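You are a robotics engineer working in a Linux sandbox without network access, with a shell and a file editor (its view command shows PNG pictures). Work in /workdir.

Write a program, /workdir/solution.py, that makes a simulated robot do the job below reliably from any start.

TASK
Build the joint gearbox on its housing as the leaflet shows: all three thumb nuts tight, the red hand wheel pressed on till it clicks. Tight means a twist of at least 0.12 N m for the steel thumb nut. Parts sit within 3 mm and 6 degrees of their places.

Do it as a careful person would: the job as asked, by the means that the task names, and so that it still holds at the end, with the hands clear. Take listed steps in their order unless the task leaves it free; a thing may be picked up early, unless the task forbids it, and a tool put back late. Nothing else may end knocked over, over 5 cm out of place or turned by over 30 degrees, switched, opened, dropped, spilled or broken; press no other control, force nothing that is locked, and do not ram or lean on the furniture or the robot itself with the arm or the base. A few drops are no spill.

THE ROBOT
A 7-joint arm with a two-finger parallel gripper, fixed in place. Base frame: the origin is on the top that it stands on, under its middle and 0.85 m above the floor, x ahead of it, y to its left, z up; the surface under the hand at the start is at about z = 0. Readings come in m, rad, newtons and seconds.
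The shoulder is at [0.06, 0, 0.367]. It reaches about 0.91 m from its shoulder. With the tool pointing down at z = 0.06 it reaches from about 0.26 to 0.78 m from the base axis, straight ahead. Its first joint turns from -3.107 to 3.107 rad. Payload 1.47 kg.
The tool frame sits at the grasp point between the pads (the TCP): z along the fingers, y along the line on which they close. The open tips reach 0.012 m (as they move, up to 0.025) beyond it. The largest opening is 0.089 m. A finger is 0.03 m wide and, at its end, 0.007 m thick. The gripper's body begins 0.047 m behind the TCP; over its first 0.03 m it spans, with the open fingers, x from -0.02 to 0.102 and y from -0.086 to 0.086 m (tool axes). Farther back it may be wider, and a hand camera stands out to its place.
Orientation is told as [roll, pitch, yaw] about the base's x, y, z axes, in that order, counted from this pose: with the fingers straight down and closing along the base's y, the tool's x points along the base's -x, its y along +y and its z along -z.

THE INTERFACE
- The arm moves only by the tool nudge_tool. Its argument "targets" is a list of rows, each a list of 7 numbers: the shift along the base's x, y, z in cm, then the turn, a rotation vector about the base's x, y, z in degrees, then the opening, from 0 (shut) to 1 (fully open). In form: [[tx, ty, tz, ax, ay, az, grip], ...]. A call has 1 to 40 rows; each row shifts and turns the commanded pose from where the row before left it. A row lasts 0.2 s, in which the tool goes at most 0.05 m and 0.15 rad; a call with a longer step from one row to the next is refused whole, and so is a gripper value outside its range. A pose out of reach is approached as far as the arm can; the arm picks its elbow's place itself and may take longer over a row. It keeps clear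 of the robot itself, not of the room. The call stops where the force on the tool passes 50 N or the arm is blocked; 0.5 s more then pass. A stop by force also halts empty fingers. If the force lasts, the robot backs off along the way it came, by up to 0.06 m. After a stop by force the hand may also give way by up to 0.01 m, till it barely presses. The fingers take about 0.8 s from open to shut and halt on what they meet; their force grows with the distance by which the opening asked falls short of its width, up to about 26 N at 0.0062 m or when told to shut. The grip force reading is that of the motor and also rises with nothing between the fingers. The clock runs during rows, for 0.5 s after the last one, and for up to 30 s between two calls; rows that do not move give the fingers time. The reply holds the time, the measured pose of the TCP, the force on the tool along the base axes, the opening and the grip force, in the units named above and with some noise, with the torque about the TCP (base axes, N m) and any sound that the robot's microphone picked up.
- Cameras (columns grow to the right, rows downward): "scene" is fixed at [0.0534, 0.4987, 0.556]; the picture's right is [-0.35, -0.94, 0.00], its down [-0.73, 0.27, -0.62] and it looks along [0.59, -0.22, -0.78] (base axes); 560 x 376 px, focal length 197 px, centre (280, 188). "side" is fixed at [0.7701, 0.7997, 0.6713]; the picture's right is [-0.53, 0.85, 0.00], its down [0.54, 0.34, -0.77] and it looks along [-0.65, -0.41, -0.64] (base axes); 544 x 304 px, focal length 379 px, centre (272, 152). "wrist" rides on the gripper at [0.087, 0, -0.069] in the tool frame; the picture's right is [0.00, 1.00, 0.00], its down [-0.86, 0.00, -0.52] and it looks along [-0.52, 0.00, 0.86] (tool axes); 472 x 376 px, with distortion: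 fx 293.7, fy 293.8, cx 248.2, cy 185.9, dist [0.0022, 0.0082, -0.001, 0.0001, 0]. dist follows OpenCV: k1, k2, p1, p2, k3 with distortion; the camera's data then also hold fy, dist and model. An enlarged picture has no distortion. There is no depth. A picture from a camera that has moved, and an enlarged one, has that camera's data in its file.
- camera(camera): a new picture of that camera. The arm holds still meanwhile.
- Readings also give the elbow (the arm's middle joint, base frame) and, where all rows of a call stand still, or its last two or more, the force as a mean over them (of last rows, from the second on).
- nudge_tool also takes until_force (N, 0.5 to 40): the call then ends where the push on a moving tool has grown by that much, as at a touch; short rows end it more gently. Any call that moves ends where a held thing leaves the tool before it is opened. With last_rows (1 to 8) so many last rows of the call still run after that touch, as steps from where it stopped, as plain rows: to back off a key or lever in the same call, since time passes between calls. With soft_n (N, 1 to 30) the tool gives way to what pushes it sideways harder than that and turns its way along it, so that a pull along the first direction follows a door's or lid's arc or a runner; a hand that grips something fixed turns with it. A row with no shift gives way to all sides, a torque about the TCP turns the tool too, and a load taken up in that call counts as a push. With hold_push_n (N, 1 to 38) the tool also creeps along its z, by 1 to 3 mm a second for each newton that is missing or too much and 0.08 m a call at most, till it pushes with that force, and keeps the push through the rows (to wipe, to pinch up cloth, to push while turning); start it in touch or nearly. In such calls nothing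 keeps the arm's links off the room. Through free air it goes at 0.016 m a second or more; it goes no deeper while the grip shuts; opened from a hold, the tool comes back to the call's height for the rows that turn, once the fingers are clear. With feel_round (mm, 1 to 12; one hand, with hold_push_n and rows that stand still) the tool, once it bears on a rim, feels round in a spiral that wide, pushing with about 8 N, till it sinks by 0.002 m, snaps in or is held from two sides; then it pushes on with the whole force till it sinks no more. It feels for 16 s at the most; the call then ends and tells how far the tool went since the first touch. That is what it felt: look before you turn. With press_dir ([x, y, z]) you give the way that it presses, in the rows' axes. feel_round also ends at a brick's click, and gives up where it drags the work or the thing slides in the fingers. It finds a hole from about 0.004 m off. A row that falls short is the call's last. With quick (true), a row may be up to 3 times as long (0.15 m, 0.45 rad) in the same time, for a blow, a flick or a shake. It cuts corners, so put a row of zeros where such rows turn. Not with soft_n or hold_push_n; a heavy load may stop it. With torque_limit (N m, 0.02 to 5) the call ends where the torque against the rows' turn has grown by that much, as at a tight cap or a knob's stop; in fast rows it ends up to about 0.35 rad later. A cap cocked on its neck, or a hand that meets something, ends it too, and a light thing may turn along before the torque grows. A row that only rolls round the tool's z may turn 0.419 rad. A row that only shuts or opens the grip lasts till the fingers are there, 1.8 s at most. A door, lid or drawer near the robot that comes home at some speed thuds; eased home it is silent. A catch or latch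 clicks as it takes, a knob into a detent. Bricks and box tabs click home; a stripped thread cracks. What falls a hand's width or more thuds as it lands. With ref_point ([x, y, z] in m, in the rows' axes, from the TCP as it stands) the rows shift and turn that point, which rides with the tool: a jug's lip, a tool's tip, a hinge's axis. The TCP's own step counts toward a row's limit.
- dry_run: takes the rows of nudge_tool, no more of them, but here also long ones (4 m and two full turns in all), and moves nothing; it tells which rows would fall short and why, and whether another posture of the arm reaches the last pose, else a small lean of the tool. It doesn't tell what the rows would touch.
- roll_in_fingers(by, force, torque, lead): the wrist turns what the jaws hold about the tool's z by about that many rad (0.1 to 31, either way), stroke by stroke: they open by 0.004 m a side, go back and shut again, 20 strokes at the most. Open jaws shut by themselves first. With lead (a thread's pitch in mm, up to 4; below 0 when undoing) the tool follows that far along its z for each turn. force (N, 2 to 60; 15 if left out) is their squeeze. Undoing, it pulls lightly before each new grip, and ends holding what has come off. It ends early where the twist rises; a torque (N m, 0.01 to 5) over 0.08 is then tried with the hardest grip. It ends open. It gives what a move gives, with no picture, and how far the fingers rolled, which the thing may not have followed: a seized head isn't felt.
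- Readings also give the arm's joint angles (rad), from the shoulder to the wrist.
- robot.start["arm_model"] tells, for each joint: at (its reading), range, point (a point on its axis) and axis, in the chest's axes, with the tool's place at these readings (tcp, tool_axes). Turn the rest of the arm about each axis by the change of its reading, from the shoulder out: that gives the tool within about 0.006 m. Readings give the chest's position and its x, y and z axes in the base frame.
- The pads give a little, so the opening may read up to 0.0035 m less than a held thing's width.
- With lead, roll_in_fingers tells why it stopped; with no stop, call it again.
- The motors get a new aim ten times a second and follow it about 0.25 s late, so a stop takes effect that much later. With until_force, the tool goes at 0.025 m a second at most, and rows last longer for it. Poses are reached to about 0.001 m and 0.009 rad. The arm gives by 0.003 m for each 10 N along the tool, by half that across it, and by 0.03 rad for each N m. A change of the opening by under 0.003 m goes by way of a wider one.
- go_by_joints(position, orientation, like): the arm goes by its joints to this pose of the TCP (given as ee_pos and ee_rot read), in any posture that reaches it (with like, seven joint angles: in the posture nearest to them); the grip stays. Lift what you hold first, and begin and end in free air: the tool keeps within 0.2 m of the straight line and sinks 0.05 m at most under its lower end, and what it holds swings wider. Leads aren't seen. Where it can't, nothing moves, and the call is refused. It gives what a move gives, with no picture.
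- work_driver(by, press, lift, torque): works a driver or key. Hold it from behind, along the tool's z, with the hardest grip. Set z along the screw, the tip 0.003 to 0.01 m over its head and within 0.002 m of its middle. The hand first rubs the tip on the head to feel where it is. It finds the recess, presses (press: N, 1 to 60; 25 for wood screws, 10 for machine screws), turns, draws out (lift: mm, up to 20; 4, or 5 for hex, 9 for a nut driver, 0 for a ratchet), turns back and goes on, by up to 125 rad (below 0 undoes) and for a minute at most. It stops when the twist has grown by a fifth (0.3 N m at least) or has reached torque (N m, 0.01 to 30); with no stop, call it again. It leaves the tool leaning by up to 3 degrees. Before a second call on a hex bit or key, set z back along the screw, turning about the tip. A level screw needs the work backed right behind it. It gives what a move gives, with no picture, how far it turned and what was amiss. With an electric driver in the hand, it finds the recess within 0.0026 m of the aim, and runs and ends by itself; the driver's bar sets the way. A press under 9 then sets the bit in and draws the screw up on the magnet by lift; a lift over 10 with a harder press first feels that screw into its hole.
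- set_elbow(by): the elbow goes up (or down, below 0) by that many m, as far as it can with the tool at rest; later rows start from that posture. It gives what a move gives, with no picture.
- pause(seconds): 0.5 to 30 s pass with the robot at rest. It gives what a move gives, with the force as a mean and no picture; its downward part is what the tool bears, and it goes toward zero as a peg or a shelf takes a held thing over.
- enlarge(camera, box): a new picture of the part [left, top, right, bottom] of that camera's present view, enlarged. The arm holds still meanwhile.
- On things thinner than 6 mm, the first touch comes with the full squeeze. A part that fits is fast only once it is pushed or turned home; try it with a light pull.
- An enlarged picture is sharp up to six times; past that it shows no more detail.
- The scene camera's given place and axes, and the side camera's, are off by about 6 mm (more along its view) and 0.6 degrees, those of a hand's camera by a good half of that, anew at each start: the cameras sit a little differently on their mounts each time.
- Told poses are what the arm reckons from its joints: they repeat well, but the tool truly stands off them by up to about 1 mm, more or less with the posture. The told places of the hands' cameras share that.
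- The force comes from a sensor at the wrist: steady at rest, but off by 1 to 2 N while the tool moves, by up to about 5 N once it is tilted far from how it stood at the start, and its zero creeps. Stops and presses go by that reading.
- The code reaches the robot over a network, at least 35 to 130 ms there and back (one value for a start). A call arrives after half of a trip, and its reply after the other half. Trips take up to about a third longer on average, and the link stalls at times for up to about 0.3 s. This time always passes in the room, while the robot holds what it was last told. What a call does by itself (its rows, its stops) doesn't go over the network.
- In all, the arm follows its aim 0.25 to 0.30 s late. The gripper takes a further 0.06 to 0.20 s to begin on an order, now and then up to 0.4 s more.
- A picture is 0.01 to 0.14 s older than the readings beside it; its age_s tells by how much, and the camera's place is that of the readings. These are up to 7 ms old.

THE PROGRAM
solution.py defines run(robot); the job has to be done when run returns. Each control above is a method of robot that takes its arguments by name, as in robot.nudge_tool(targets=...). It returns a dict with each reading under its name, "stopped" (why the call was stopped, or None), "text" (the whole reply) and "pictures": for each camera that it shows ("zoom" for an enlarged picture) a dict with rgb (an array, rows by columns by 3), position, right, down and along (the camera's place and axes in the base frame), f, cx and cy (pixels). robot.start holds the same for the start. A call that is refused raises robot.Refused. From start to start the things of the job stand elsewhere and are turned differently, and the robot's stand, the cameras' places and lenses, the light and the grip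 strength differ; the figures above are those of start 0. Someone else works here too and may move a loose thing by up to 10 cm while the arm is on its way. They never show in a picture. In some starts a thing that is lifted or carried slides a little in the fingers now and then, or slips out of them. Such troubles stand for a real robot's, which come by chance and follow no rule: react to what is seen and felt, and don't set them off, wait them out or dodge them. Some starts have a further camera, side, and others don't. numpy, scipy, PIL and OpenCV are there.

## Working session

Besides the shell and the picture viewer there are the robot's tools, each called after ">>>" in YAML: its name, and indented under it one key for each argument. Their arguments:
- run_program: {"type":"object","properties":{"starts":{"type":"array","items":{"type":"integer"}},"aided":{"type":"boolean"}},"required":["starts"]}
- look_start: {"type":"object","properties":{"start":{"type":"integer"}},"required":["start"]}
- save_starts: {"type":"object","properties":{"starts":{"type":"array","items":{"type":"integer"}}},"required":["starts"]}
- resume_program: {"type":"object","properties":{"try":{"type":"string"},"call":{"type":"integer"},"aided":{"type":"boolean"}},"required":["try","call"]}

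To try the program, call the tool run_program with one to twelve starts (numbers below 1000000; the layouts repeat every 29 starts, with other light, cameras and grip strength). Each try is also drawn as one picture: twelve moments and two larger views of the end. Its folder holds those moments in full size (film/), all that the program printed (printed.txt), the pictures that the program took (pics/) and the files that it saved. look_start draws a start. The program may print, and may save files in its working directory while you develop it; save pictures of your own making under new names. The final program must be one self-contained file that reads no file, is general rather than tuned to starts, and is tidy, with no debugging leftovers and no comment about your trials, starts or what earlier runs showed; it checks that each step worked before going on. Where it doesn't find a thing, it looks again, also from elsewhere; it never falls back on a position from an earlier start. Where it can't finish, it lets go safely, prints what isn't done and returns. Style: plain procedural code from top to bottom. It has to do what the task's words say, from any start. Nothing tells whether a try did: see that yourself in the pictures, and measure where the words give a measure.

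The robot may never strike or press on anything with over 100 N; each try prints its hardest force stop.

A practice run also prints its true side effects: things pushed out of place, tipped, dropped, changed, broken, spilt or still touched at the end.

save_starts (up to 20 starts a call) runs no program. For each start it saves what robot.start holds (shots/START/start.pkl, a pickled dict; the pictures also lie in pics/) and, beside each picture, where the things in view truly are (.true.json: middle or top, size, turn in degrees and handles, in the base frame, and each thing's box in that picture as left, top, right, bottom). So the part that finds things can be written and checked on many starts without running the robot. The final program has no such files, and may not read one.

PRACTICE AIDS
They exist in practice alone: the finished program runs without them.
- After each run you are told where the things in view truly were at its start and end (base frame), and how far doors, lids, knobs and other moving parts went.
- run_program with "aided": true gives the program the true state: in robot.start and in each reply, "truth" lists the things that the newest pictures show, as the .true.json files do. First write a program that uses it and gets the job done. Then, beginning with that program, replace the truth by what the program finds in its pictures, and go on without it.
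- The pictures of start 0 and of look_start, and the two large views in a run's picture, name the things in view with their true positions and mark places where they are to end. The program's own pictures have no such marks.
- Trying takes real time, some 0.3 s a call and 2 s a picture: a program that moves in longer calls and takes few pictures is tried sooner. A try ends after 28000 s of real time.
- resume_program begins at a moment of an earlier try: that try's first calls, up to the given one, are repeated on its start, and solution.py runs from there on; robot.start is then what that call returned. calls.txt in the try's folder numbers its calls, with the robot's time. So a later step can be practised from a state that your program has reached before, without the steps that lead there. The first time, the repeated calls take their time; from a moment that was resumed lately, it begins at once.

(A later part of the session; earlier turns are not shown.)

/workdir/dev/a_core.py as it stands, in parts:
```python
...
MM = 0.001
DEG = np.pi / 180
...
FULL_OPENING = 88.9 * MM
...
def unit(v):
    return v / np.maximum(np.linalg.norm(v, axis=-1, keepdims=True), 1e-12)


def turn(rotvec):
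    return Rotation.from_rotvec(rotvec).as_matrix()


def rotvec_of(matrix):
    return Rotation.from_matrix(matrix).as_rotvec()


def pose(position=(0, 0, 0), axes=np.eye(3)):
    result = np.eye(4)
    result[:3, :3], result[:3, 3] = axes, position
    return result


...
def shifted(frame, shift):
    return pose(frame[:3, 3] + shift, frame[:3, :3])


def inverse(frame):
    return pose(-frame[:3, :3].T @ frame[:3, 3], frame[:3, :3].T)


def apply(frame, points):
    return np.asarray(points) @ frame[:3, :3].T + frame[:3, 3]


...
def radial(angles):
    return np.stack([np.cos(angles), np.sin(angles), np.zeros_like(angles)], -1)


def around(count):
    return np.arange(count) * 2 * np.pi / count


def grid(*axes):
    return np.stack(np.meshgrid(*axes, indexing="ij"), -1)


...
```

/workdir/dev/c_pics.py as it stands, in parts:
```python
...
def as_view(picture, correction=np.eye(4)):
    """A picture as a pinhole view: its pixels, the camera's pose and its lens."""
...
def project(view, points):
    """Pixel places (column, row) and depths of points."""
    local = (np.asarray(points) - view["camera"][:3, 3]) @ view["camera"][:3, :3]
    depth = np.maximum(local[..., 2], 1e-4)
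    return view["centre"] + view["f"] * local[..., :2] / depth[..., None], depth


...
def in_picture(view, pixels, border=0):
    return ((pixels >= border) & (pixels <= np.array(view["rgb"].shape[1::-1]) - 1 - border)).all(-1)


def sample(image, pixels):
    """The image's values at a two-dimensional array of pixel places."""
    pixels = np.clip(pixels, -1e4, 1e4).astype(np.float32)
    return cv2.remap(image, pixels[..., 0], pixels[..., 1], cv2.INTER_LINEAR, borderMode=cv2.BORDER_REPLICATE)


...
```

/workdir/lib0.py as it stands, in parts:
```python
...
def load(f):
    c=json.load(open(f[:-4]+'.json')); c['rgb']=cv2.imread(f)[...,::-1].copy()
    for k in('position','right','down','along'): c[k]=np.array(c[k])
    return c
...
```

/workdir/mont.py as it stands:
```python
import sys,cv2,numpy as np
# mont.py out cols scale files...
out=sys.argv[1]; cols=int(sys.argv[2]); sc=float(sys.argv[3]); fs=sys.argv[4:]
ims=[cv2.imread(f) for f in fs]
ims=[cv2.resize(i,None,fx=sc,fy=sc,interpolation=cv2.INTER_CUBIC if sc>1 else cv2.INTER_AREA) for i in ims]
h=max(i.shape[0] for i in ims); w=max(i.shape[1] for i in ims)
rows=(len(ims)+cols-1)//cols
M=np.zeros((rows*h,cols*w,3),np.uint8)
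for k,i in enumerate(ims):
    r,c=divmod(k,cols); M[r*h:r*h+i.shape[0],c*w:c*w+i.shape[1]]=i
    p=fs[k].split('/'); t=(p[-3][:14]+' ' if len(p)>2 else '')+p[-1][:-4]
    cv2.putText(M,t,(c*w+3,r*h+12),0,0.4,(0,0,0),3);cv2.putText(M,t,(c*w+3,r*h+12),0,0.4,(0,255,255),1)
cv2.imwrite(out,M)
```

>>> run_program:
  starts: [0,2,3,6,15]

```text
start 0: the program ran to its end; ended at 92 s after 98 calls; force stops 0; side effects: none; picture: runs/007_start0/film.png
truly, at the start (base frame, m): red cam shaft middle [0.388, 0.296, 0.045], turned -44.0 degrees; ball bearing middle [0.283, 0.294, 0.024], turned 93.0 degrees; brass roller middle [0.121, 0.697, 0.01], turned -115.0 degrees; brass roller middle [0.345, 0.567, 0.028], turned -163.0 degrees; brass roller middle [0.087, 0.552, 0.01], turned -173.0 degrees; brass roller middle [0.237, 0.543, 0.028], turned 63.0 degrees; brass roller middle [0.115, 0.652, 0.01], turned 97.0 degrees; brass roller middle [0.169, 0.355, 0.028], turned -169.0 degrees; brass roller middle [0.16, 0.713, 0.028], turned 23.0 degrees; brass roller middle [0.132, 0.416, 0.01], turned 150.0 degrees; brass roller middle [0.378, 0.492, 0.028], turned -43.0 degrees; blue lobed disc middle [0.197, 0.265, 0.028], turned -70.0 degrees; cover ring middle [0.32, 0.175, 0.03], turned -90.0 degrees; yellow output flange middle [0.195, 0.155, 0.037], turned -90.0 degrees; steel thumb nut middle [0.318, 0.737, 0.01], turned 0.0 degrees; steel thumb nut middle [0.21, 0.656, 0.025], turned -165.0 degrees
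truly, at the end (base frame, m): red cam shaft middle [0.388, 0.296, 0.045], turned -44.0 degrees; ball bearing middle [0.283, 0.294, 0.024], turned 93.0 degrees; brass roller middle [0.121, 0.697, 0.01], turned -115.0 degrees; brass roller middle [0.345, 0.567, 0.028], turned -163.0 degrees; brass roller middle [0.087, 0.552, 0.01], turned -173.0 degrees; brass roller middle [0.237, 0.543, 0.028], turned 63.0 degrees; brass roller middle [0.115, 0.652, 0.01], turned 97.0 degrees; brass roller middle [0.169, 0.355, 0.028], turned -169.0 degrees; brass roller middle [0.16, 0.713, 0.028], turned 23.0 degrees; brass roller middle [0.378, 0.492, 0.028], turned -43.0 degrees; blue lobed disc middle [0.197, 0.265, 0.028], turned -70.0 degrees; cover ring middle [0.32, 0.175, 0.03], turned -90.0 degrees; yellow output flange middle [0.195, 0.155, 0.037], turned -90.0 degrees; steel thumb nut middle [0.318, 0.737, 0.01], turned 0.0 degrees; steel thumb nut middle [0.21, 0.656, 0.025], turned -165.0 degrees; steel thumb nut middle [0.337, 0.679, 0.025], turned -58.0 degrees
0. ] None
gbj dq 0.83 sim 1.8 real 1.0 [ 1.12  0.24  0.    2.34 -0.    0.56  0.61] [-0.01  0.    0.01  0.   -0.   -0.    0.  ] [ 0.  -0.3 -0.5] None
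gbj dq 0.80 sim 1.7 real 1.4 [ 1.14  0.27  0.    2.29 -0.    0.58  1.41] [-0.  0.  0. -0. -0.  0.  0.] [-0.   0.6  0.4] None
gbj dq 0.78 sim 1.7 real 1.4 [ 1.13  0.31  0.    2.23 -0.    0.6   2.19] [ 0.01 -0.   -0.01 -0.    0.   -0.    0.  ] [-0.3  0.2  0.3] None
gbj dq 0.62 sim 1.5 real 1.3 [ 1.32  0.16  0.    2.32 -0.28  1.16  2.81] [ 0.04 -0.01 -0.04  0.01  0.01 -0.01 -0.  ] [-0.5 -0.2 -0. ] None
gbj dq 1.12 sim 2.1 real 1.8 [ 0.99  0.22  0.    2.25 -0.05  1.09  1.69] [ 0.01  0.   -0.01 -0.   -0.    0.   -0.  ] [ 0.5  0.4 -0. ] None
gbj dq 0.58 sim 1.5 real 1.4 [ 1.57  0.33  0.    2.24 -0.58  1.16  1.52] [ 0.02  0.   -0.02  0.    0.   -0.   -0.  ] [ 0.1 -0.3  0.1] None
gbj dq 0.49 sim 1.4 real 1.0 [ 1.19  0.46  0.    1.99 -0.2   1.24  1.03] [-0.02 -0.    0.02  0.   -0.01 -0.    0.  ] [-0.   0.3  0.4] None
gbj dq 1.78 sim 2.9 real 2.4 [ 0.81  0.22  0.    2.25 -0.27  1.18  2.81] [ 0.01  0.   -0.   -0.    0.   -0.    0.  ] [ 0.   0.  -0.3] None
gbj dq 1.37 sim 2.3 real 1.9 [ 0.65  0.27  0.    2.19 -0.2   1.08  1.45] [-0.06 -0.    0.06  0.   -0.02  0.    0.02] [-0.3 -0.1 -0.2] None
gbj dq 0.63 sim 1.6 real 1.4 [ 1.2   0.16  0.    2.51 -0.85  0.97  1.44] [-0.04  0.    0.04 -0.   -0.01  0.01  0.  ] [-0.1  0.2 -0.3] None
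gbj dq 0.56 sim 1.5 real 1.3 [ 0.94  0.53  0.    1.95 -0.42  1.28  1.12] [ 0.02  0.   -0.02 -0.    0.01  0.   -0.01] [ 0.2  0.2 -0.1] None
gbj dq 1.75 sim 2.8 real 2.3 [ 1.14 -0.11  0.    2.62 -0.24  1.15  2.87] [-0.04  0.    0.04 -0.    0.    0.   -0.  ] [0.4 0.  0.5] None
gbj dq 1.29 sim 2.3 real 1.8 [ 0.82 -0.06  0.    2.57 -0.13  1.04  1.57] [ 0.15  0.   -0.15 -0.01 -0.01  0.01  0.01] [ 0.2 -0.1  0.2] None
gbj dq 0.60 sim 1.5 real 1.0 [ 1.57  0.02  0.    2.63 -0.6   1.09  1.58] [-0.26  0.    0.26  0.   -0.01  0.    0.  ] [-0.2  0.  -0.2] None
gbj dq 0.59 sim 1.5 real 0.9 [ 1.09  0.17  0.    2.39 -0.27  1.11  0.99] [-0.06 -0.    0.06  0.   -0.01  0.    0.  ] [0.5 0.3 0.2] None
gbj dq 1.03 sim 2.0 real 1.2 [ 1.18  0.5   0.    2.06 -0.96  0.08  1.07] [ 0.02 -0.   -0.02  0.01  0.02 -0.   -0.01] [ 0.  -0.4  0.2] None
gbj dq 0.84 sim 1.8 real 1.6 [ 1.37  0.51  0.    2.04 -1.77  0.33  1.02] [-0.03  0.    0.04  0.   -0.01  0.02  0.  ] [-0.2  0.2 -0.2] None
no view
gbj dq 0.04 sim 0.9 real 0.8 [ 1.37  0.51  0.    2.04 -1.77  0.33  1.02] [-0.03 -0.    0.04  0.   -0.01  0.01  0.  ] [-0.2 -0.1 -0.1] None

start 2: the program ran to its end; ended at 97 s after 98 calls; force stops 0; side effects: none; picture: runs/007_start2/film.png
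truly, at the start (base frame, m): red cam shaft middle [0.231, 0.563, 0.045], turned -149.0 degrees; ball bearing middle [0.38, 0.517, 0.024], turned 153.0 degrees; brass roller middle [0.119, 0.674, 0.01], turned -153.0 degrees; brass roller middle [0.097, 0.59, 0.01], turned -172.0 degrees; brass roller middle [0.103, 0.38, 0.01], turned 99.0 degrees; brass roller middle [0.129, 0.597, 0.01], turned -25.0 degrees; brass roller middle [0.163, 0.769, 0.01], turned -18.0 degrees; brass roller middle [0.131, 0.452, 0.01], turned -23.0 degrees; brass roller middle [0.078, 0.56, 0.01], turned -128.0 degrees; brass roller middle [0.328, 0.731, 0.01], turned -69.0 degrees; brass roller middle [0.275, 0.522, 0.028], turned -103.0 degrees; blue lobed disc middle [0.197, 0.265, 0.028], turned -70.0 degrees; cover ring middle [0.32, 0.175, 0.03], turned -90.0 degrees; yellow output flange middle [0.195, 0.155, 0.037], turned -90.0 degrees; steel thumb nut middle [0.311, 0.673, 0.025], turned 158.0 degrees; steel thumb nut middle [0.363, 0.731, 0.007], turned 25.0 degrees
truly, at the end (base frame, m): red cam shaft middle [0.231, 0.563, 0.045], turned -149.0 degrees; ball bearing middle [0.38, 0.517, 0.024], turned 153.0 degrees; brass roller middle [0.119, 0.674, 0.01], turned -153.0 degrees; brass roller middle [0.097, 0.59, 0.01], turned -172.0 degrees; brass roller middle [0.103, 0.38, 0.01], turned 99.0 degrees; brass roller middle [0.129, 0.597, 0.01], turned -25.0 degrees; brass roller middle [0.163, 0.769, 0.01], turned -18.0 degrees; brass roller middle [0.131, 0.452, 0.01], turned -23.0 degrees; brass roller middle [0.078, 0.56, 0.01], turned -128.0 degrees; brass roller middle [0.328, 0.731, 0.01], turned -69.0 degrees; brass roller middle [0.275, 0.522, 0.028],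 turned -103.0 degrees; blue lobed disc middle [0.197, 0.265, 0.028], turned -70.0 degrees; cover ring middle [0.32, 0.175, 0.03], turned -90.0 degrees; yellow output flange middle [0.195, 0.155, 0.037], turned -90.0 degrees; steel thumb nut middle [0.311, 0.673, 0.025], turned 158.0 degrees; steel thumb nut middle [0.363, 0.731, 0.007], turned 25.0 degrees
 -0.    0.02  0.   -0.02] [0.  0.2 0.2] None
gbj dq 0.84 sim 2.0 real 1.4 [1.14 0.21 0.   2.37 0.   0.55 0.62] [-0.02  0.    0.02 -0.   -0.01 -0.    0.  ] [-0.1  0.2 -0.2] None
gbj dq 0.80 sim 1.9 real 1.2 [1.16 0.25 0.   2.33 0.   0.57 1.43] [-0.  0.  0. -0. -0. -0.  0.] [ 0.2  0.5 -0.3] None
gbj dq 0.78 sim 1.8 real 1.6 [1.15 0.28 0.   2.27 0.   0.59 2.2 ] [ 0. -0.  0.  0. -0. -0.  0.] [-0.2 -0.1 -0.2] None
gbj dq 0.62 sim 1.7 real 1.5 [ 1.34  0.15  0.    2.34 -0.27  1.16  2.82] [ 0.01 -0.   -0.01  0.   -0.   -0.    0.  ] [-0.5  0.2  0.1] None
gbj dq 1.13 sim 2.2 real 1.3 [ 1.    0.19  0.    2.29 -0.04  1.08  1.7 ] [ 0.07 -0.   -0.07  0.    0.01  0.   -0.01] [ 0.4 -0.1  0.4] None
gbj dq 0.53 sim 1.6 real 1.0 [ 1.6   0.32  0.    2.26 -0.56  1.16  1.54] [-0.03 -0.    0.03  0.   -0.01  0.    0.01] [ 0.3 -0.2  0. ] None
gbj dq 0.50 sim 1.5 real 1.0 [ 1.2   0.44  0.    2.02 -0.19  1.23  1.04] [-0.02  0.    0.02 -0.   -0.01  0.01  0.  ] [-0.3  0.4 -0.4] None
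gbj dq 1.78 sim 2.9 real 2.5 [ 0.82  0.19  0.    2.29 -0.27  1.17  2.82] [ 0.01  0.   -0.01 -0.   -0.    0.   -0.  ] [-0.2 -0.3 -0. ] None
gbj dq 1.37 sim 2.7 real 2.2 [ 0.65  0.24  0.    2.23 -0.2   1.07  1.45] [-0.04 -0.    0.04  0.   -0.01 -0.    0.01] [ 0.3  0.3 -0. ] None
gbj dq 0.63 sim 1.7 real 1.5 [ 1.23  0.14  0.    2.53 -0.84  0.97  1.45] [-0.04 -0.    0.04  0.   -0.01  0.    0.01] [ 0.3 -0.1  0.2] None
gbj dq 0.54 sim 1.6 real 1.4 [ 0.94  0.5   0.    1.99 -0.41  1.27  1.14] [-0.01  0.    0.01 -0.   -0.    0.01  0.01] [0.2 0.  0.3] None
gbj dq 1.74 sim 3.0 real 2.4 [ 1.16 -0.14  0.    2.65 -0.23  1.15  2.88] [-0.04  0.    0.04 -0.    0.    0.   -0.  ] [0.3 0.4 0.4] None
gbj dq 1.08 sim 2.1 real 1.5 [ 0.83  0.07  0.    2.46 -0.11  1.16  1.8 ] [ 0.13  0.   -0.13 -0.    0.01  0.   -0.  ] [ 0.1  0.2 -0.4] None
gbj dq 0.64 sim 1.8 real 1.0 [ 1.6   0.01  0.    2.65 -0.58  1.09  1.59] [-0.28 -0.    0.28  0.   -0.01  0.    0.01] [-0.2 -0.3  0.2] None
gbj dq 0.59 sim 1.6 real 1.4 [ 1.1   0.15  0.    2.42 -0.26  1.1   1.01] [-0.07  0.    0.07 -0.   -0.01  0.    0.01] [ 0.3 -0.  -0.4] None
gbj dq 1.02 sim 2.1 real 1.8 [ 1.19  0.48  0.    2.08 -1.02  0.08  1.13] [ 0.04 -0.   -0.04  0.    0.03 -0.01 -0.02] [-0.7  0.5  0.1] None
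gbj dq 0.78 sim 1.9 real 1.7 [ 1.39  0.5   0.    2.07 -1.77  0.35  1.04] [-0.03  0.    0.04 -0.    0.01  0.02 -0.02] [-0.2  0.7  0.4] None
no view
gbj dq 0.04 sim 1.0 real 0.7 [ 1.39  0.5   0.    2.07 -1.77  0.35  1.04] [-0.04 -0.    0.04 -0.    0.01  0.02 -0.02] [-0.   0.6  0.5] None

start 3: the program ran to its end; ended at 97 s after 98 calls; force stops 0; side effects: none; picture: runs/007_start3/film.png
truly, at the start (base frame, m): red cam shaft middle [0.301, 0.598, 0.045], turned -32.0 degrees; ball bearing middle [0.4, 0.381, 0.016], turned 54.0 degrees; brass roller middle [0.262, 0.508, 0.028], turned -78.0 degrees; brass roller middle [0.224, 0.576, 0.028], turned 113.0 degrees; brass roller middle [0.146, 0.501, 0.028], turned -90.0 degrees; brass roller middle [0.2, 0.538, 0.028], turned 98.0 degrees; brass roller middle [0.357, 0.508, 0.028], turned 68.0 degrees; brass roller middle [0.082, 0.523, 0.01], turned -48.0 degrees; brass roller middle [0.092, 0.737, 0.01], turned 28.0 degrees; brass roller middle [0.398, 0.727, 0.01], turned -79.0 degrees; brass roller middle [0.389, 0.662, 0.028], turned -82.0 degrees; blue lobed disc middle [0.197, 0.265, 0.028], turned -70.0 degrees; cover ring middle [0.32, 0.175, 0.03], turned -90.0 degrees; yellow output flange middle [0.195, 0.155, 0.037], turned -90.0 degrees; steel thumb nut middle [0.402, 0.567, 0.007], turned 156.0 degrees; steel thumb nut middle [0.124, 0.424, 0.007], turned 14.0 degrees
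truly, at the end (base frame, m): red cam shaft middle [0.301, 0.598, 0.045], turned -32.0 degrees; ball bearing middle [0.4, 0.381, 0.016], turned 54.0 degrees; brass roller middle [0.262, 0.508, 0.028], turned -78.0 degrees; brass roller middle [0.224, 0.576, 0.028], turned 113.0 degrees; brass roller middle [0.146, 0.501, 0.028], turned -90.0 degrees; brass roller middle [0.2, 0.538, 0.028], turned 98.0 degrees; brass roller middle [0.357, 0.508, 0.028], turned 68.0 degrees; brass roller middle [0.082, 0.523, 0.01], turned -48.0 degrees; brass roller middle [0.092, 0.737, 0.01], turned 28.0 degrees; brass roller middle [0.398, 0.727, 0.01], turned -79.0 degrees; brass roller middle [0.389, 0.662, 0.028], turned -82.0 degrees; blue lobed disc middle [0.197, 0.265, 0.028], turned -70.0 degrees; cover ring middle [0.32, 0.175, 0.03], turned -90.0 degrees; yellow output flange middle [0.195, 0.155, 0.037], turned -90.0 degrees; steel thumb nut middle [0.402, 0.567, 0.007], turned 156.0 degrees; steel thumb nut middle [0.124, 0.424, 0.007], turned 14.0 degrees
 0.    0.01 -0.   -0.01  0.    0.  ] [-0.2 -0.  -0.5] None
gbj dq 0.82 sim 1.9 real 1.4 [1.13 0.23 0.   2.35 0.   0.56 0.62] [-0.01  0.    0.01 -0.   -0.    0.    0.  ] [-0.2  0.  -0.3] None
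gbj dq 0.80 sim 1.9 real 1.2 [1.15 0.26 0.   2.3  0.   0.58 1.42] [-0.01 -0.    0.01 -0.   -0.    0.    0.  ] [0.2 0.3 0.4] None
gbj dq 0.78 sim 1.8 real 1.6 [1.14 0.3  0.   2.24 0.   0.6  2.2 ] [ 0. -0. -0.  0.  0. -0. -0.] [ 0.  -0.2  0.3] None
gbj dq 0.62 sim 1.6 real 1.1 [ 1.33  0.16  0.    2.32 -0.27  1.16  2.82] [ 0.02 -0.   -0.02  0.    0.01 -0.01 -0.01] [0.2 0.1 0.4] None
gbj dq 1.12 sim 2.2 real 1.5 [ 1.    0.21  0.    2.27 -0.04  1.09  1.69] [ 0.  0. -0. -0. -0. -0. -0.] [ 0.1  0.1 -0.1] None
gbj dq 0.59 sim 1.6 real 1.1 [ 1.59  0.33  0.    2.24 -0.57  1.16  1.53] [-0. -0.  0.  0.  0. -0. -0.] [-0.2 -0.4 -0.7] None
gbj dq 0.49 sim 1.5 real 1.3 [ 1.2   0.45  0.    2.   -0.19  1.24  1.04] [-0.01 -0.    0.02  0.   -0.01 -0.    0.  ] [-0.1  0.3 -0. ] None
gbj dq 1.78 sim 3.0 real 1.9 [ 0.82  0.21  0.    2.26 -0.27  1.18  2.82] [ 0.01  0.   -0.01 -0.    0.    0.   -0.  ] [ 0.  -0.6 -0.1] None
gbj dq 1.36 sim 2.5 real 2.2 [ 0.65  0.26  0.    2.2  -0.2   1.08  1.45] [-0.05 -0.    0.05 -0.   -0.01  0.    0.01] [-0.1 -0.3 -0.2] None
gbj dq 0.63 sim 1.7 real 1.5 [ 1.22  0.16  0.    2.51 -0.85  0.97  1.44] [-0.03 -0.    0.04  0.   -0.01  0.    0.01] [-0.3  0.  -0.2] None
gbj dq 0.55 sim 1.6 real 1.4 [ 0.94  0.52  0.    1.96 -0.41  1.28  1.13] [-0.01 -0.    0.01  0.   -0.   -0.    0.  ] [ 0.1 -0.3  0.1] None
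gbj dq 1.74 sim 2.9 real 2.4 [ 1.15 -0.12  0.    2.63 -0.23  1.15  2.87] [-0.03 -0.    0.03  0.    0.   -0.   -0.  ] [-0.  -0.2 -0.4] None
gbj dq 1.29 sim 2.4 real 1.7 [ 0.83 -0.07  0.    2.58 -0.12  1.04  1.58] [-0.05  0.    0.05 -0.    0.01 -0.   -0.01] [ 0.7 -0.3 -0. ] None
gbj dq 0.81 sim 1.8 real 1.5 [ 1.59  0.02  0.    2.63 -0.59  1.09  1.58] [-0.45  0.01  0.45 -0.   -0.01  0.01  0.01] [-0.1  0.  -0.6] None
gbj dq 0.59 sim 1.6 real 1.4 [ 1.1   0.17  0.    2.4  -0.26  1.11  1.  ] [-0.04  0.    0.04 -0.   -0.    0.    0.  ] [ 0.6 -0.4  0.1] None
gbj dq 1.03 sim 2.1 real 1.8 [ 1.18  0.49  0.    2.06 -0.97  0.09  1.09] [ 0.    0.   -0.   -0.   -0.    0.01  0.01] [-0.1  0.3 -0.3] None
gbj dq 0.79 sim 1.8 real 1.4 [ 1.38  0.51  0.    2.05 -1.76  0.34  1.02] [-0.03  0.    0.03  0.   -0.01  0.01 -0.  ] [ 0.4 -0.1 -0.1] None
no view
gbj dq 0.04 sim 1.0 real 0.8 [ 1.38  0.51  0.    2.05 -1.76  0.34  1.02] [-0.03  0.    0.04  0.   -0.01  0.01 -0.  ] [ 0.5 -0.2 -0.1] None

start 6: the program ran to its end; ended at 95 s after 98 calls; force stops 0; side effects: none; picture: runs/007_start6/film.png
truly, at the start (base frame, m): red cam shaft middle [0.3, 0.549, 0.045], turned 20.0 degrees; ball bearing middle [0.142, 0.476, 0.024], turned 6.0 degrees; brass roller middle [0.125, 0.714, 0.01], turned -147.0 degrees; brass roller middle [0.404, 0.513, 0.01], turned 107.0 degrees; brass roller middle [0.129, 0.556, 0.01], turned -14.0 degrees; brass roller middle [0.205, 0.567, 0.028], turned -20.0 degrees; brass roller middle [0.085, 0.47, 0.01], turned 156.0 degrees; brass roller middle [0.126, 0.394, 0.01], turned 70.0 degrees; brass roller middle [0.148, 0.743, 0.01], turned -170.0 degrees; brass roller middle [0.366, 0.522, 0.028], turned 156.0 degrees; brass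 roller middle [0.301, 0.743, 0.007], turned 179.0 degrees; blue lobed disc middle [0.197, 0.265, 0.028], turned -70.0 degrees; cover ring middle [0.32, 0.175, 0.03], turned -90.0 degrees; yellow output flange middle [0.195, 0.155, 0.037], turned -90.0 degrees; steel thumb nut middle [0.369, 0.406, 0.025], turned 57.0 degrees; steel thumb nut middle [0.38, 0.618, 0.025], turned -59.0 degrees
truly, at the end (base frame, m): red cam shaft middle [0.3, 0.549, 0.045], turned 20.0 degrees; ball bearing middle [0.142, 0.476, 0.024], turned 6.0 degrees; brass roller middle [0.125, 0.714, 0.01], turned -147.0 degrees; brass roller middle [0.404, 0.513, 0.01], turned 107.0 degrees; brass roller middle [0.129, 0.556, 0.01], turned -14.0 degrees; brass roller middle [0.205, 0.567, 0.028], turned -20.0 degrees; brass roller middle [0.085, 0.47, 0.01], turned 156.0 degrees; brass roller middle [0.126, 0.394, 0.01], turned 70.0 degrees; brass roller middle [0.148, 0.743, 0.01], turned -170.0 degrees; brass roller middle [0.366, 0.522, 0.028], turned 156.0 degrees; brass roller middle [0.301, 0.743, 0.007], turned 179.0 degrees; blue lobed disc middle [0.197, 0.265, 0.028], turned -70.0 degrees; cover ring middle [0.32, 0.175, 0.03], turned -90.0 degrees; yellow output flange middle [0.195, 0.155, 0.037], turned -90.0 degrees; steel thumb nut middle [0.369, 0.406, 0.025], turned 57.0 degrees; steel thumb nut middle [0.38, 0.618, 0.025], turned -59.0 degrees
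.01] [-0.5 -0.4  0.2] None
gbj dq 0.82 sim 1.9 real 1.2 [ 1.15  0.25  0.    2.32 -0.    0.57  0.64] [ 0.02  0.   -0.02  0.    0.01 -0.   -0.  ] [ 0.5 -0.4 -0. ] None
gbj dq 0.81 sim 1.8 real 1.3 [ 1.17  0.28  0.    2.27 -0.    0.59  1.44] [ 0.02 -0.   -0.02 -0.    0.01 -0.   -0.01] [-0.2  0.4 -0.2] None
gbj dq 0.79 sim 1.8 real 1.6 [ 1.16  0.32  0.    2.22 -0.    0.61  2.22] [ 0.  0. -0.  0.  0. -0. -0.] [ 0.4  0.1 -0.3] None
gbj dq 0.61 sim 1.8 real 1.4 [ 1.35  0.19  0.    2.29 -0.26  1.17  2.83] [ 0.03 -0.   -0.03  0.01  0.   -0.01 -0.  ] [-1.1 -0.3 -0.5] None
gbj dq 1.11 sim 2.2 real 1.9 [ 1.02  0.23  0.    2.24 -0.03  1.1   1.71] [-0.01  0.    0.01 -0.    0.    0.    0.  ] [ 0.5  0.3 -0.2] None
gbj dq 0.59 sim 1.5 real 1.0 [ 1.6   0.36  0.    2.2  -0.56  1.18  1.53] [-0.02  0.    0.02 -0.   -0.01  0.01  0.01] [ 0.2 -0.1  0. ] None
gbj dq 0.49 sim 1.4 real 0.9 [ 1.21  0.47  0.    1.96 -0.18  1.25  1.04] [ 0.02  0.   -0.02 -0.    0.01  0.   -0.01] [-0.   0.9  0.3] None
gbj dq 1.79 sim 2.9 real 1.8 [ 0.84  0.22  0.    2.24 -0.25  1.19  2.83] [-0.  0.  0.  0. -0.  0.  0.] [-0.2 -0.1 -0.2] None
gbj dq 1.36 sim 2.4 real 2.0 [ 0.68  0.26  0.    2.2  -0.19  1.08  1.47] [-0.01  0.    0.   -0.    0.    0.   -0.01] [0.3 0.1 0.2] None
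gbj dq 0.64 sim 1.6 real 1.3 [ 1.24  0.18  0.    2.48 -0.82  0.98  1.44] [-0.04  0.    0.04 -0.01 -0.    0.01  0.  ] [0.3 0.2 0.3] None
gbj dq 0.54 sim 1.6 real 1.3 [ 0.96  0.53  0.    1.94 -0.4   1.3   1.14] [-0.01 -0.    0.01 -0.   -0.    0.    0.  ] [ 0.2 -0.1  0.1] None
gbj dq 1.75 sim 2.9 real 1.8 [ 1.18 -0.1   0.    2.6  -0.22  1.16  2.89] [-0.02  0.    0.01 -0.    0.    0.   -0.  ] [-0.  -0.1 -0.1] None
gbj dq 1.29 sim 2.4 real 2.0 [ 0.86 -0.05  0.    2.57 -0.11  1.04  1.6 ] [ 0.17 -0.   -0.17 -0.   -0.01  0.    0.01] [-0.2  0.4  0.3] None
gbj dq 0.58 sim 1.6 real 1.3 [ 1.6   0.05  0.    2.6  -0.58  1.1   1.59] [-0.24  0.01  0.24 -0.   -0.01  0.01  0.01] [ 0.1 -0.1 -0.7] None
gbj dq 0.58 sim 1.6 real 1.3 [ 1.12  0.18  0.    2.37 -0.25  1.12  1.01] [-0.05  0.    0.04 -0.01 -0.01  0.    0.01] [0.7 0.6 0.1] None
gbj dq 1.03 sim 2.1 real 1.8 [ 1.2   0.51  0.    2.03 -0.94  0.1   1.07] [-0.01 -0.    0.01  0.   -0.    0.    0.  ] [ 0.1 -0.5  0.2] None
gbj dq 0.78 sim 1.8 real 1.2 [ 1.39  0.53  0.    2.02 -1.72  0.35  0.99] [-0.03  0.    0.04 -0.   -0.    0.01 -0.01] [-0.   0.3 -0.1] None
no view
gbj dq 0.04 sim 1.0 real 0.8 [ 1.39  0.53  0.    2.02 -1.72  0.35  0.99] [-0.03  0.    0.04 -0.   -0.    0.01 -0.01] [-0.   0.2 -0.1] None

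start 15: the program ran to its end; ended at 104 s after 98 calls; force stops 0; side effects: none; picture: runs/007_start15/film.png
truly, at the start (base frame, m): red cam shaft middle [0.372, 0.498, 0.045], turned 146.0 degrees; ball bearing middle [0.378, 0.439, 0.024], turned 4.0 degrees; brass roller middle [0.12, 0.613, 0.01], turned -137.0 degrees; brass roller middle [0.09, 0.4, 0.01], turned -59.0 degrees; brass roller middle [0.186, 0.527, 0.028], turned -60.0 degrees; brass roller middle [0.274, 0.647, 0.028], turned -50.0 degrees; brass roller middle [0.217, 0.534, 0.028], turned -123.0 degrees; brass roller middle [0.377, 0.603, 0.028], turned -110.0 degrees; brass roller middle [0.412, 0.704, 0.01], turned -12.0 degrees; brass roller middle [0.309, 0.741, 0.01], turned 78.0 degrees; brass roller middle [0.175, 0.616, 0.028], turned -116.0 degrees; blue lobed disc middle [0.197, 0.265, 0.028], turned -70.0 degrees; cover ring middle [0.32, 0.175, 0.03], turned -90.0 degrees; yellow output flange middle [0.195, 0.155, 0.037], turned -90.0 degrees; steel thumb nut middle [0.12, 0.686, 0.007], turned -43.0 degrees; steel thumb nut middle [0.24, 0.706, 0.025], turned 155.0 degrees
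truly, at the end (base frame, m): red cam shaft middle [0.372, 0.498, 0.045], turned 146.0 degrees; ball bearing middle [0.378, 0.439, 0.024], turned 4.0 degrees; brass roller middle [0.12, 0.613, 0.01], turned -137.0 degrees; brass roller middle [0.09, 0.4, 0.01], turned -59.0 degrees; brass roller middle [0.186, 0.527, 0.028], turned -60.0 degrees; brass roller middle [0.274, 0.647, 0.028], turned -50.0 degrees; brass roller middle [0.217, 0.534, 0.028], turned -123.0 degrees; brass roller middle [0.377, 0.603, 0.028], turned -110.0 degrees; brass roller middle [0.412, 0.704, 0.01], turned -12.0 degrees; brass roller middle [0.309, 0.741, 0.01], turned 78.0 degrees; brass roller middle [0.175, 0.616, 0.028], turned -116.0 degrees; blue lobed disc middle [0.197, 0.265, 0.028], turned -70.0 degrees; cover ring middle [0.32, 0.175, 0.03], turned -90.0 degrees; yellow output flange middle [0.195, 0.155, 0.037], turned -90.0 degrees; steel thumb nut middle [0.12, 0.686, 0.007], turned -43.0 degrees; steel thumb nut middle [0.24, 0.706, 0.025], turned 155.0 degrees
2 -0.   -0.02] [ 0.  -0.1 -0. ] None
gbj dq 0.84 sim 2.0 real 1.7 [1.12 0.24 0.   2.34 0.   0.56 0.61] [ 0.01  0.   -0.01  0.    0.   -0.    0.  ] [ 0.   0.  -0.3] None
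gbj dq 0.80 sim 2.0 real 1.2 [1.14 0.27 0.   2.29 0.   0.58 1.41] [ 0.03  0.   -0.03 -0.    0.01  0.   -0.  ] [-0.2  0.1 -0.3] None
gbj dq 0.78 sim 2.0 real 1.6 [1.13 0.31 0.   2.23 0.   0.6  2.19] [ 0.01  0.   -0.01 -0.    0.    0.    0.  ] [-0.3 -0.  -0.1] None
gbj dq 0.62 sim 1.8 real 1.1 [ 1.32  0.17  0.    2.32 -0.28  1.16  2.81] [ 0.03 -0.   -0.03 -0.    0.01 -0.   -0.  ] [-0.   0.3  0.3] None
gbj dq 1.12 sim 2.3 real 1.4 [ 0.99  0.22  0.    2.25 -0.05  1.09  1.69] [-0. -0. -0.  0.  0. -0. -0.] [ 0.  -0.3 -0. ] None
gbj dq 0.59 sim 1.9 real 1.6 [ 1.57  0.33  0.    2.24 -0.58  1.16  1.52] [ 0.03 -0.   -0.03  0.    0.   -0.   -0.01] [-0.2  0.4  0.4] None
gbj dq 0.49 sim 1.6 real 1.6 [ 1.19  0.46  0.    1.99 -0.2   1.24  1.03] [-0.01 -0.    0.01  0.   -0.01 -0.    0.01] [0.1 0.2 0.3] None
gbj dq 1.77 sim 3.1 real 1.8 [ 0.81  0.22  0.    2.25 -0.27  1.18  2.81] [ 0.01 -0.   -0.01  0.    0.   -0.   -0.  ] [-0.2 -0.1 -0.3] None
gbj dq 1.36 sim 2.6 real 2.4 [ 0.65  0.27  0.    2.19 -0.2   1.08  1.45] [-0.06  0.    0.06 -0.   -0.01  0.    0.01] [ 0.  -0.1  0.1] None
gbj dq 0.64 sim 1.9 real 1.6 [ 1.2   0.16  0.    2.51 -0.85  0.97  1.44] [-0.06 -0.    0.06 -0.   -0.01  0.    0.01] [-0.2  0.4 -0.5] None
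gbj dq 0.56 sim 1.7 real 1.4 [ 0.94  0.53  0.    1.95 -0.42  1.28  1.12] [ 0.01  0.   -0.01 -0.    0.01 -0.   -0.01] [ 0.4  0.  -0.1] None
gbj dq 1.75 sim 3.0 real 1.8 [ 1.14 -0.11  0.    2.62 -0.24  1.15  2.87] [-0.05 -0.    0.05  0.    0.   -0.   -0.  ] [-0.1 -0.6  0.2] None
gbj dq 1.29 sim 2.6 real 2.0 [ 0.82 -0.06  0.    2.57 -0.13  1.04  1.57] [ 0.14 -0.   -0.14  0.   -0.01 -0.    0.01] [-0.3 -0.1 -0.1] None
gbj dq 0.61 sim 1.9 real 1.5 [ 1.57  0.02  0.    2.63 -0.6   1.09  1.58] [-0.27  0.    0.27 -0.   -0.01  0.    0.01] [-0.8  0.2 -0.6] None
gbj dq 0.59 sim 1.7 real 1.4 [ 1.09  0.17  0.    2.39 -0.27  1.11  0.99] [-0.07  0.    0.07 -0.   -0.01  0.01  0.01] [-0.1  0.4  0.1] None
gbj dq 1.04 sim 2.5 real 1.9 [ 1.18  0.5   0.    2.06 -0.96  0.08  1.07] [ 0.02 -0.   -0.02  0.    0.02 -0.01 -0.01] [0.2 0.2 0.1] None
gbj dq 0.83 sim 2.0 real 1.7 [ 1.37  0.51  0.    2.05 -1.77  0.33  1.02] [-0.04 -0.    0.04  0.    0.01  0.01 -0.02] [0.2 0.5 0.4] None
no view
gbj dq 0.04 sim 1.1 real 0.8 [ 1.37  0.51  0.    2.05 -1.77  0.33  1.02] [-0.04 -0.    0.04  0.    0.01  0.01 -0.02] [0.3 0.4 0.3] None
```

```bash
cd /workdir
python3 - <<'E'
import pickle,cv2
D=pickle.load(open('runs/007_start3/calib.pkl','rb'))
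print([(i,d[0]) for i,d in enumerate(D)])
for k,i in enumerate([0,3,4,6,13,16,21,22,25,28,30,31]): cv2.imwrite(f'/tmp/l{k:02d}.png',D[i][1]['rgb'][...,::-1])
E
python3 mont.py /tmp/m.png 4 1 /tmp/l??.png
```

```text
[(0, ('finger', 1, -1)), (1, ('finger', 1, 1)), (2, ('finger', 0.6, -1)), (3, ('finger', 0.6, 1)), (4, ('finger', 0.25, -1)), (5, ('finger', 0.25, 1)), (6, ('housing',)), (7, ('housing',)), (8, ('housing',)), (9, ('housing',)), (10, ('housing',)), (11, ('housing',)), (12, ('housing',)), (13, ('housing',)), (14, ('housing',)), (15, ('housing',)), (16, ('housing',)), (17, ('housing',)), (18, ('housing',)), (19, ('disc',)), (20, ('disc',)), (21, ('disc',)), (22, ('disc',)), (23, ('ring',)), (24, ('ring',)), (25, ('ring',)), (26, ('ring',)), (27, ('flange',)), (28, ('flange',)), (29, ('flange',)), (30, ('flange',)), (31, ('pegs',)), (32, ('pegs',)), (33, ('pegs',))]
```

View /tmp/m.png

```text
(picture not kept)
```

```bash
cd /workdir; cat > dev/d_fit.py <<'E'
# ---------------------------------------------------------------- fitting outlines to pictures

def line(start, end, count):
    """Points along a straight edge, each with the edge's direction."""
    points = np.linspace(start, end, count)
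    return np.hstack([points, np.tile(unit(points[-1] - points[0]), (count, 1))])


def behind_rounds(rounds, points, eye):
    """Which points are hidden from the eye by upright cylinders (x, y, radius, bottom, top)."""
    x, y, radius, bottom, top = (np.asarray(rounds) + [0, 0, -0.1 * MM, 0.1 * MM, -0.1 * MM]).T[:, :, None]
    ray = eye - points + 1e-9
    dx, dy = points[:, 0] - x, points[:, 1] - y
    flat = ray[:, 0] ** 2 + ray[:, 1] ** 2
    middle = -(dx * ray[:, 0] + dy * ray[:, 1]) / flat
    half = np.sqrt(np.maximum(middle ** 2 - (dx ** 2 + dy ** 2 - radius ** 2) / flat, 0))
    ends = np.sort([(bottom - points[:, 2]) / ray[:, 2], (top - points[:, 2]) / ray[:, 2]], axis=0)
    return (np.minimum(middle + half, ends[1]) > np.maximum(np.maximum(middle - half, ends[0]), 0)).any(0)


def behind_boxes(boxes, frame, points, eye):
    """Which points are hidden from the eye by boxes (lowest corner, highest corner) given in a frame."""
    points, eye = apply(inverse(frame), points), apply(inverse(frame), eye)
    ends = (np.asarray(boxes)[:, :, None] - points) / (eye - points + 1e-9)
    return (np.minimum(ends.max(1).min(-1), 0.8) > np.maximum(ends.min(1).max(-1), 0.002)).any(0)


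def rim(x, y, radius, height, count):
    """Points round a rim, each with the rim's direction. The disc's rim is lobed."""
    angles = around(count)
    if radius == DISC_RADIUS:
        radius = (radius + np.cos(8 * np.outer(angles, [1, 2, 3])) @ DISC_LOBES)[:, None]
    points = radius * radial(angles) + [x, y, height]
    return np.hstack([points, unit(np.roll(points, -1, 0) - np.roll(points, 1, 0))])


def outline(shape, eye):
    """The edges of a shape that show from the eye, all in the shape's frame."""
    edges = []
    for x, y, radius, bottom, top in shape["rounds"]:
        count = int(np.clip(radius * 5000, 16, 128))
        for height, facing in ((bottom, eye[2] < bottom), (top, eye[2] > top)):
            edge = rim(x, y, radius, height, count)
            edges.append(edge[facing | ((np.cross(edge[:, 3:], Z) * (eye - edge[:, :3])).sum(1) > 0)])
        away = np.hypot(eye[0] - x, eye[1] - y)
        if away > 1.2 * radius and radius != DISC_RADIUS:
            sides = np.arctan2(eye[1] - y, eye[0] - x) + np.arccos(radius / away) * np.array([1, -1])
            count = 2 + int((top - bottom) * 800 * away / np.linalg.norm(eye))
            for side in radius * radial(sides) + [x, y, 0]:
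                edges.append(line(side + Z * (bottom + MM), side + Z * (top - MM), count))
    for x, y, radius, height in shape["mouths"]:
        edges.append(rim(x, y, radius, height, int(np.clip(radius * 5000, 20, 96))))
    edges = np.vstack(edges)
    return edges[~behind_rounds(shape["rounds"], edges[:, :3], eye)]


def edge_pixels(view, frame, edges):
    """Where a frame's edges fall in a view: their points, pixels, normals in the picture and depths."""
    points = apply(frame, edges[:, :3])
    pixels, depth = project(view, points)
    along = unit(project(view, apply(frame, edges[:, :3] + 1e-5 * edges[:, 3:]))[0] - pixels)
    keep = in_picture(view, pixels, 3)
    return points[keep], pixels[keep], (along[:, ::-1] * [1, -1])[keep], depth[keep]


def nearest_edges(view, pixels, normals, reach):
    """How many pixels along each normal the likeliest edge lies, and how sure that edge is (0 to 1)."""
    if "tones" not in view:
        view["tones"] = np.sqrt(cv2.GaussianBlur(view["rgb"].astype(np.float32), (0, 0), 0.7) + 4)
    steps = np.arange(-np.ceil(reach) - 1, np.ceil(reach) + 1.1, 0.5)
    places = pixels[:, None] + steps[:, None] * normals[:, None]
    sideways = normals[:, None, ::-1] * [1, -1]
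    profile = sum(sample(view["tones"], places + k * sideways) for k in (-1.5, 0, 1.5)) / 3
    slope = np.linalg.norm(np.gradient(profile, 0.5, axis=1), axis=2)
    before, here, after = slope[:, :-2], slope[:, 1:-1], slope[:, 2:]
    merit = np.sqrt(here) * np.exp(-0.7 * (steps[1:-1] / reach) ** 2) * ((here >= before) & (here > after))
    best = np.arange(len(pixels)), merit.argmax(1)
    fine = (before - after)[best] / np.minimum((before + after - 2 * here)[best], -1e-6) / 4
    sure = np.clip((here[best] - 0.12) / 0.4, 0, 1) * (merit[best] > 0)
    return steps[1:-1][best[1]] + np.clip(fine, -0.5, 0.5), sure


def fit(edges_of, frame, views, reaches, slack, slack_axes=np.eye(3), pivot=(0, 0, 0)):
    """Moves a frame till its edges lie on those in the views. Returns it and the share of its edges that are met.

    The search narrows through the reaches. Slack is how far the frame may be expected to shift along, and to turn
    about, each of the slack axes."""
    first = frame
    weights = np.kron(np.eye(2), slack_axes.T) / np.array(slack)[:, None]
    met = []
    for reach in reaches:
        middle = apply(frame, pivot)
        rates, misses, trust, limits, met = [], [], [], [], []
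        for view in views:
            points, pixels, normals, depth = edge_pixels(view, frame, edges_of(frame, view))
            if len(points) < 5:
                continue
            pixel = depth.mean() / view["f"]
            offset, sure = nearest_edges(view, pixels, normals, max(reach / pixel, 2))
            lean = ((pixels - view["centre"]) * normals).sum(1) / view["f"]
            across = np.column_stack([normals, -lean]) @ view["camera"][:3, :3].T
            rates.append(np.hstack([across, np.cross(points - middle, across)]))
            misses.append(offset * depth / view["f"])
            trust.append(sure)
            limits.append(np.full(len(points), max(reach / 3, 0.7 * pixel)))
            met.append(np.sqrt(sure) * np.exp(-(misses[-1] / max(0.6 * MM, 1.5 * pixel)) ** 2))
        if not rates:
            return frame, 0.0
        rates, misses, trust, limits = (np.concatenate(v) for v in (rates, misses, trust, limits))
        strayed = np.r_[middle - apply(first, pivot), rotvec_of(frame[:3, :3] @ first[:3, :3].T)]
        step = np.zeros(6)
        for widen in (3, 1.5, 1, 1):
            weight = trust / (1 + ((misses - rates @ step) / (widen * limits)) ** 2) ** 2 / (0.4 * MM) ** 2
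            step = np.linalg.solve(rates.T * weight @ rates + weights.T @ weights,
                                   rates.T @ (weight * misses) - weights.T @ weights @ strayed)
        frame = pose(middle + step[:3], turn(step[3:])) @ shifted(frame, -middle)
    return frame, float(np.concatenate(met).mean())


E
cat > dev/t_calib.py <<'E'
import pickle,sys
from scipy.optimize import least_squares
from scipy.sparse import lil_matrix
np.set_printoptions(suppress=True,linewidth=200,precision=2)
BOARD_HALF=np.array([.32,.128]); PLATE_HALF=0.07; FLOOR_RADIUS=0.064; DISC_RADIUS=-1
CAMERA = pose([0.0866, 0, -0.0696], np.column_stack([Y, [-0.8556, 0, -0.5176], [-0.5176, 0, 0.8556]]))
def tip(w): return np.sqrt(0.055**2-(0.035465-(FULL_OPENING-w)/2)**2)-0.030039
def fedges(w,p):
    padx,padz,bodyx,thick,topz,g=p*MM
    E=[];t=tip(w)
    for s in(-1,1):
        y=s*(w/2+g); yo=s*(w/2+thick)
        E+=[line([9*MM,y,t-padz],[-9*MM,y,t-padz],14),line([-padx,y,t-8*MM],[-padx,y,t-34*MM],14),line([bodyx,yo,t-6*MM],[bodyx,yo,t-15*MM],12),line([14.5*MM,y+s*2.8*MM,t-topz],[14.5*MM,y+s*5.2*MM,t-topz],8)]
    return np.vstack(E)
def draw(v,frame,E,sc=1):
    im=cv2.resize(v['rgb'][...,::-1],None,fx=sc,fy=sc,interpolation=cv2.INTER_CUBIC)
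    for p in (edge_pixels(v,frame,E)[1]+.5)*sc-.5: cv2.circle(im,(int(p[0]*8),int(p[1]*8)),6,(0,255,0),-1,cv2.LINE_AA,3)
    return im
E
cat > /tmp/t.py <<'E'
fp=np.array([15,1,16,6,1.3,0.])
k=0
for s in (0,2,3,6,15):
    D=pickle.load(open(f'runs/007_start{s}/calib.pkl','rb'))
    V=[dict(as_view(d[1]),camera=CAMERA,w=d[4]) for d in D[:6]]
    best=(None,0)
    for o in grid([-3,0,3],[-3,0,3],[-5,0,5]).reshape(-1,3):
        r=fit(lambda f,v:fedges(v['w'],fp),pose(CAMERA[:3,:3]@o*MM),V,np.array([3,2,1])*MM,[0.01]*3+[0.01]*3,pivot=CAMERA[:3,3])
        if r[1]>best[1]: best=r
    F,sc=fit(lambda f,v:fedges(v['w'],fp),best[0],V,np.array([1,.5,.5,.3])*MM,[0.01]*3+[0.1]*3)
    print(s,F[:3,3]/MM,rotvec_of(F[:3,:3])/DEG,sc,[v['w'] for v in V[::2]])
    if s in(0,3):
      for v in V[0:1]+V[3:5]: cv2.imwrite(f'/tmp/l{k:02d}.png',draw(v,F,fedges(v['w'],fp)));k+=1
E
rm /tmp/l??.png; cat dev/a_core.py dev/c_pics.py dev/d_fit.py dev/t_calib.py /tmp/t.py | python3 - ; python3 mont.py /tmp/m.png 3 1 /tmp/l??.png
```

```text
0 [-2.74 -0.76  1.22] [-0.06  0.59  0.02] 0.7947743031052926 [0.0888, 0.0528, 0.0221]
2 [ 1.44 -0.3   2.43] [ 0.15 -0.12  0.06] 0.8102808292792455 [0.0888, 0.0528, 0.022]
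3 [-1.49 -2.84 -2.31] [0.21 0.16 0.09] 0.8438728175672147 [0.0888, 0.0528, 0.022]
6 [ 0.72 -2.95 -0.51] [0.03 0.68 0.24] 0.8307383013907286 [0.0887, 0.0528, 0.022]
15 [-1.24 -3.53  8.39] [-0.13  0.23  0.08] 0.8261219883939049 [0.089, 0.0528, 0.0221]
```

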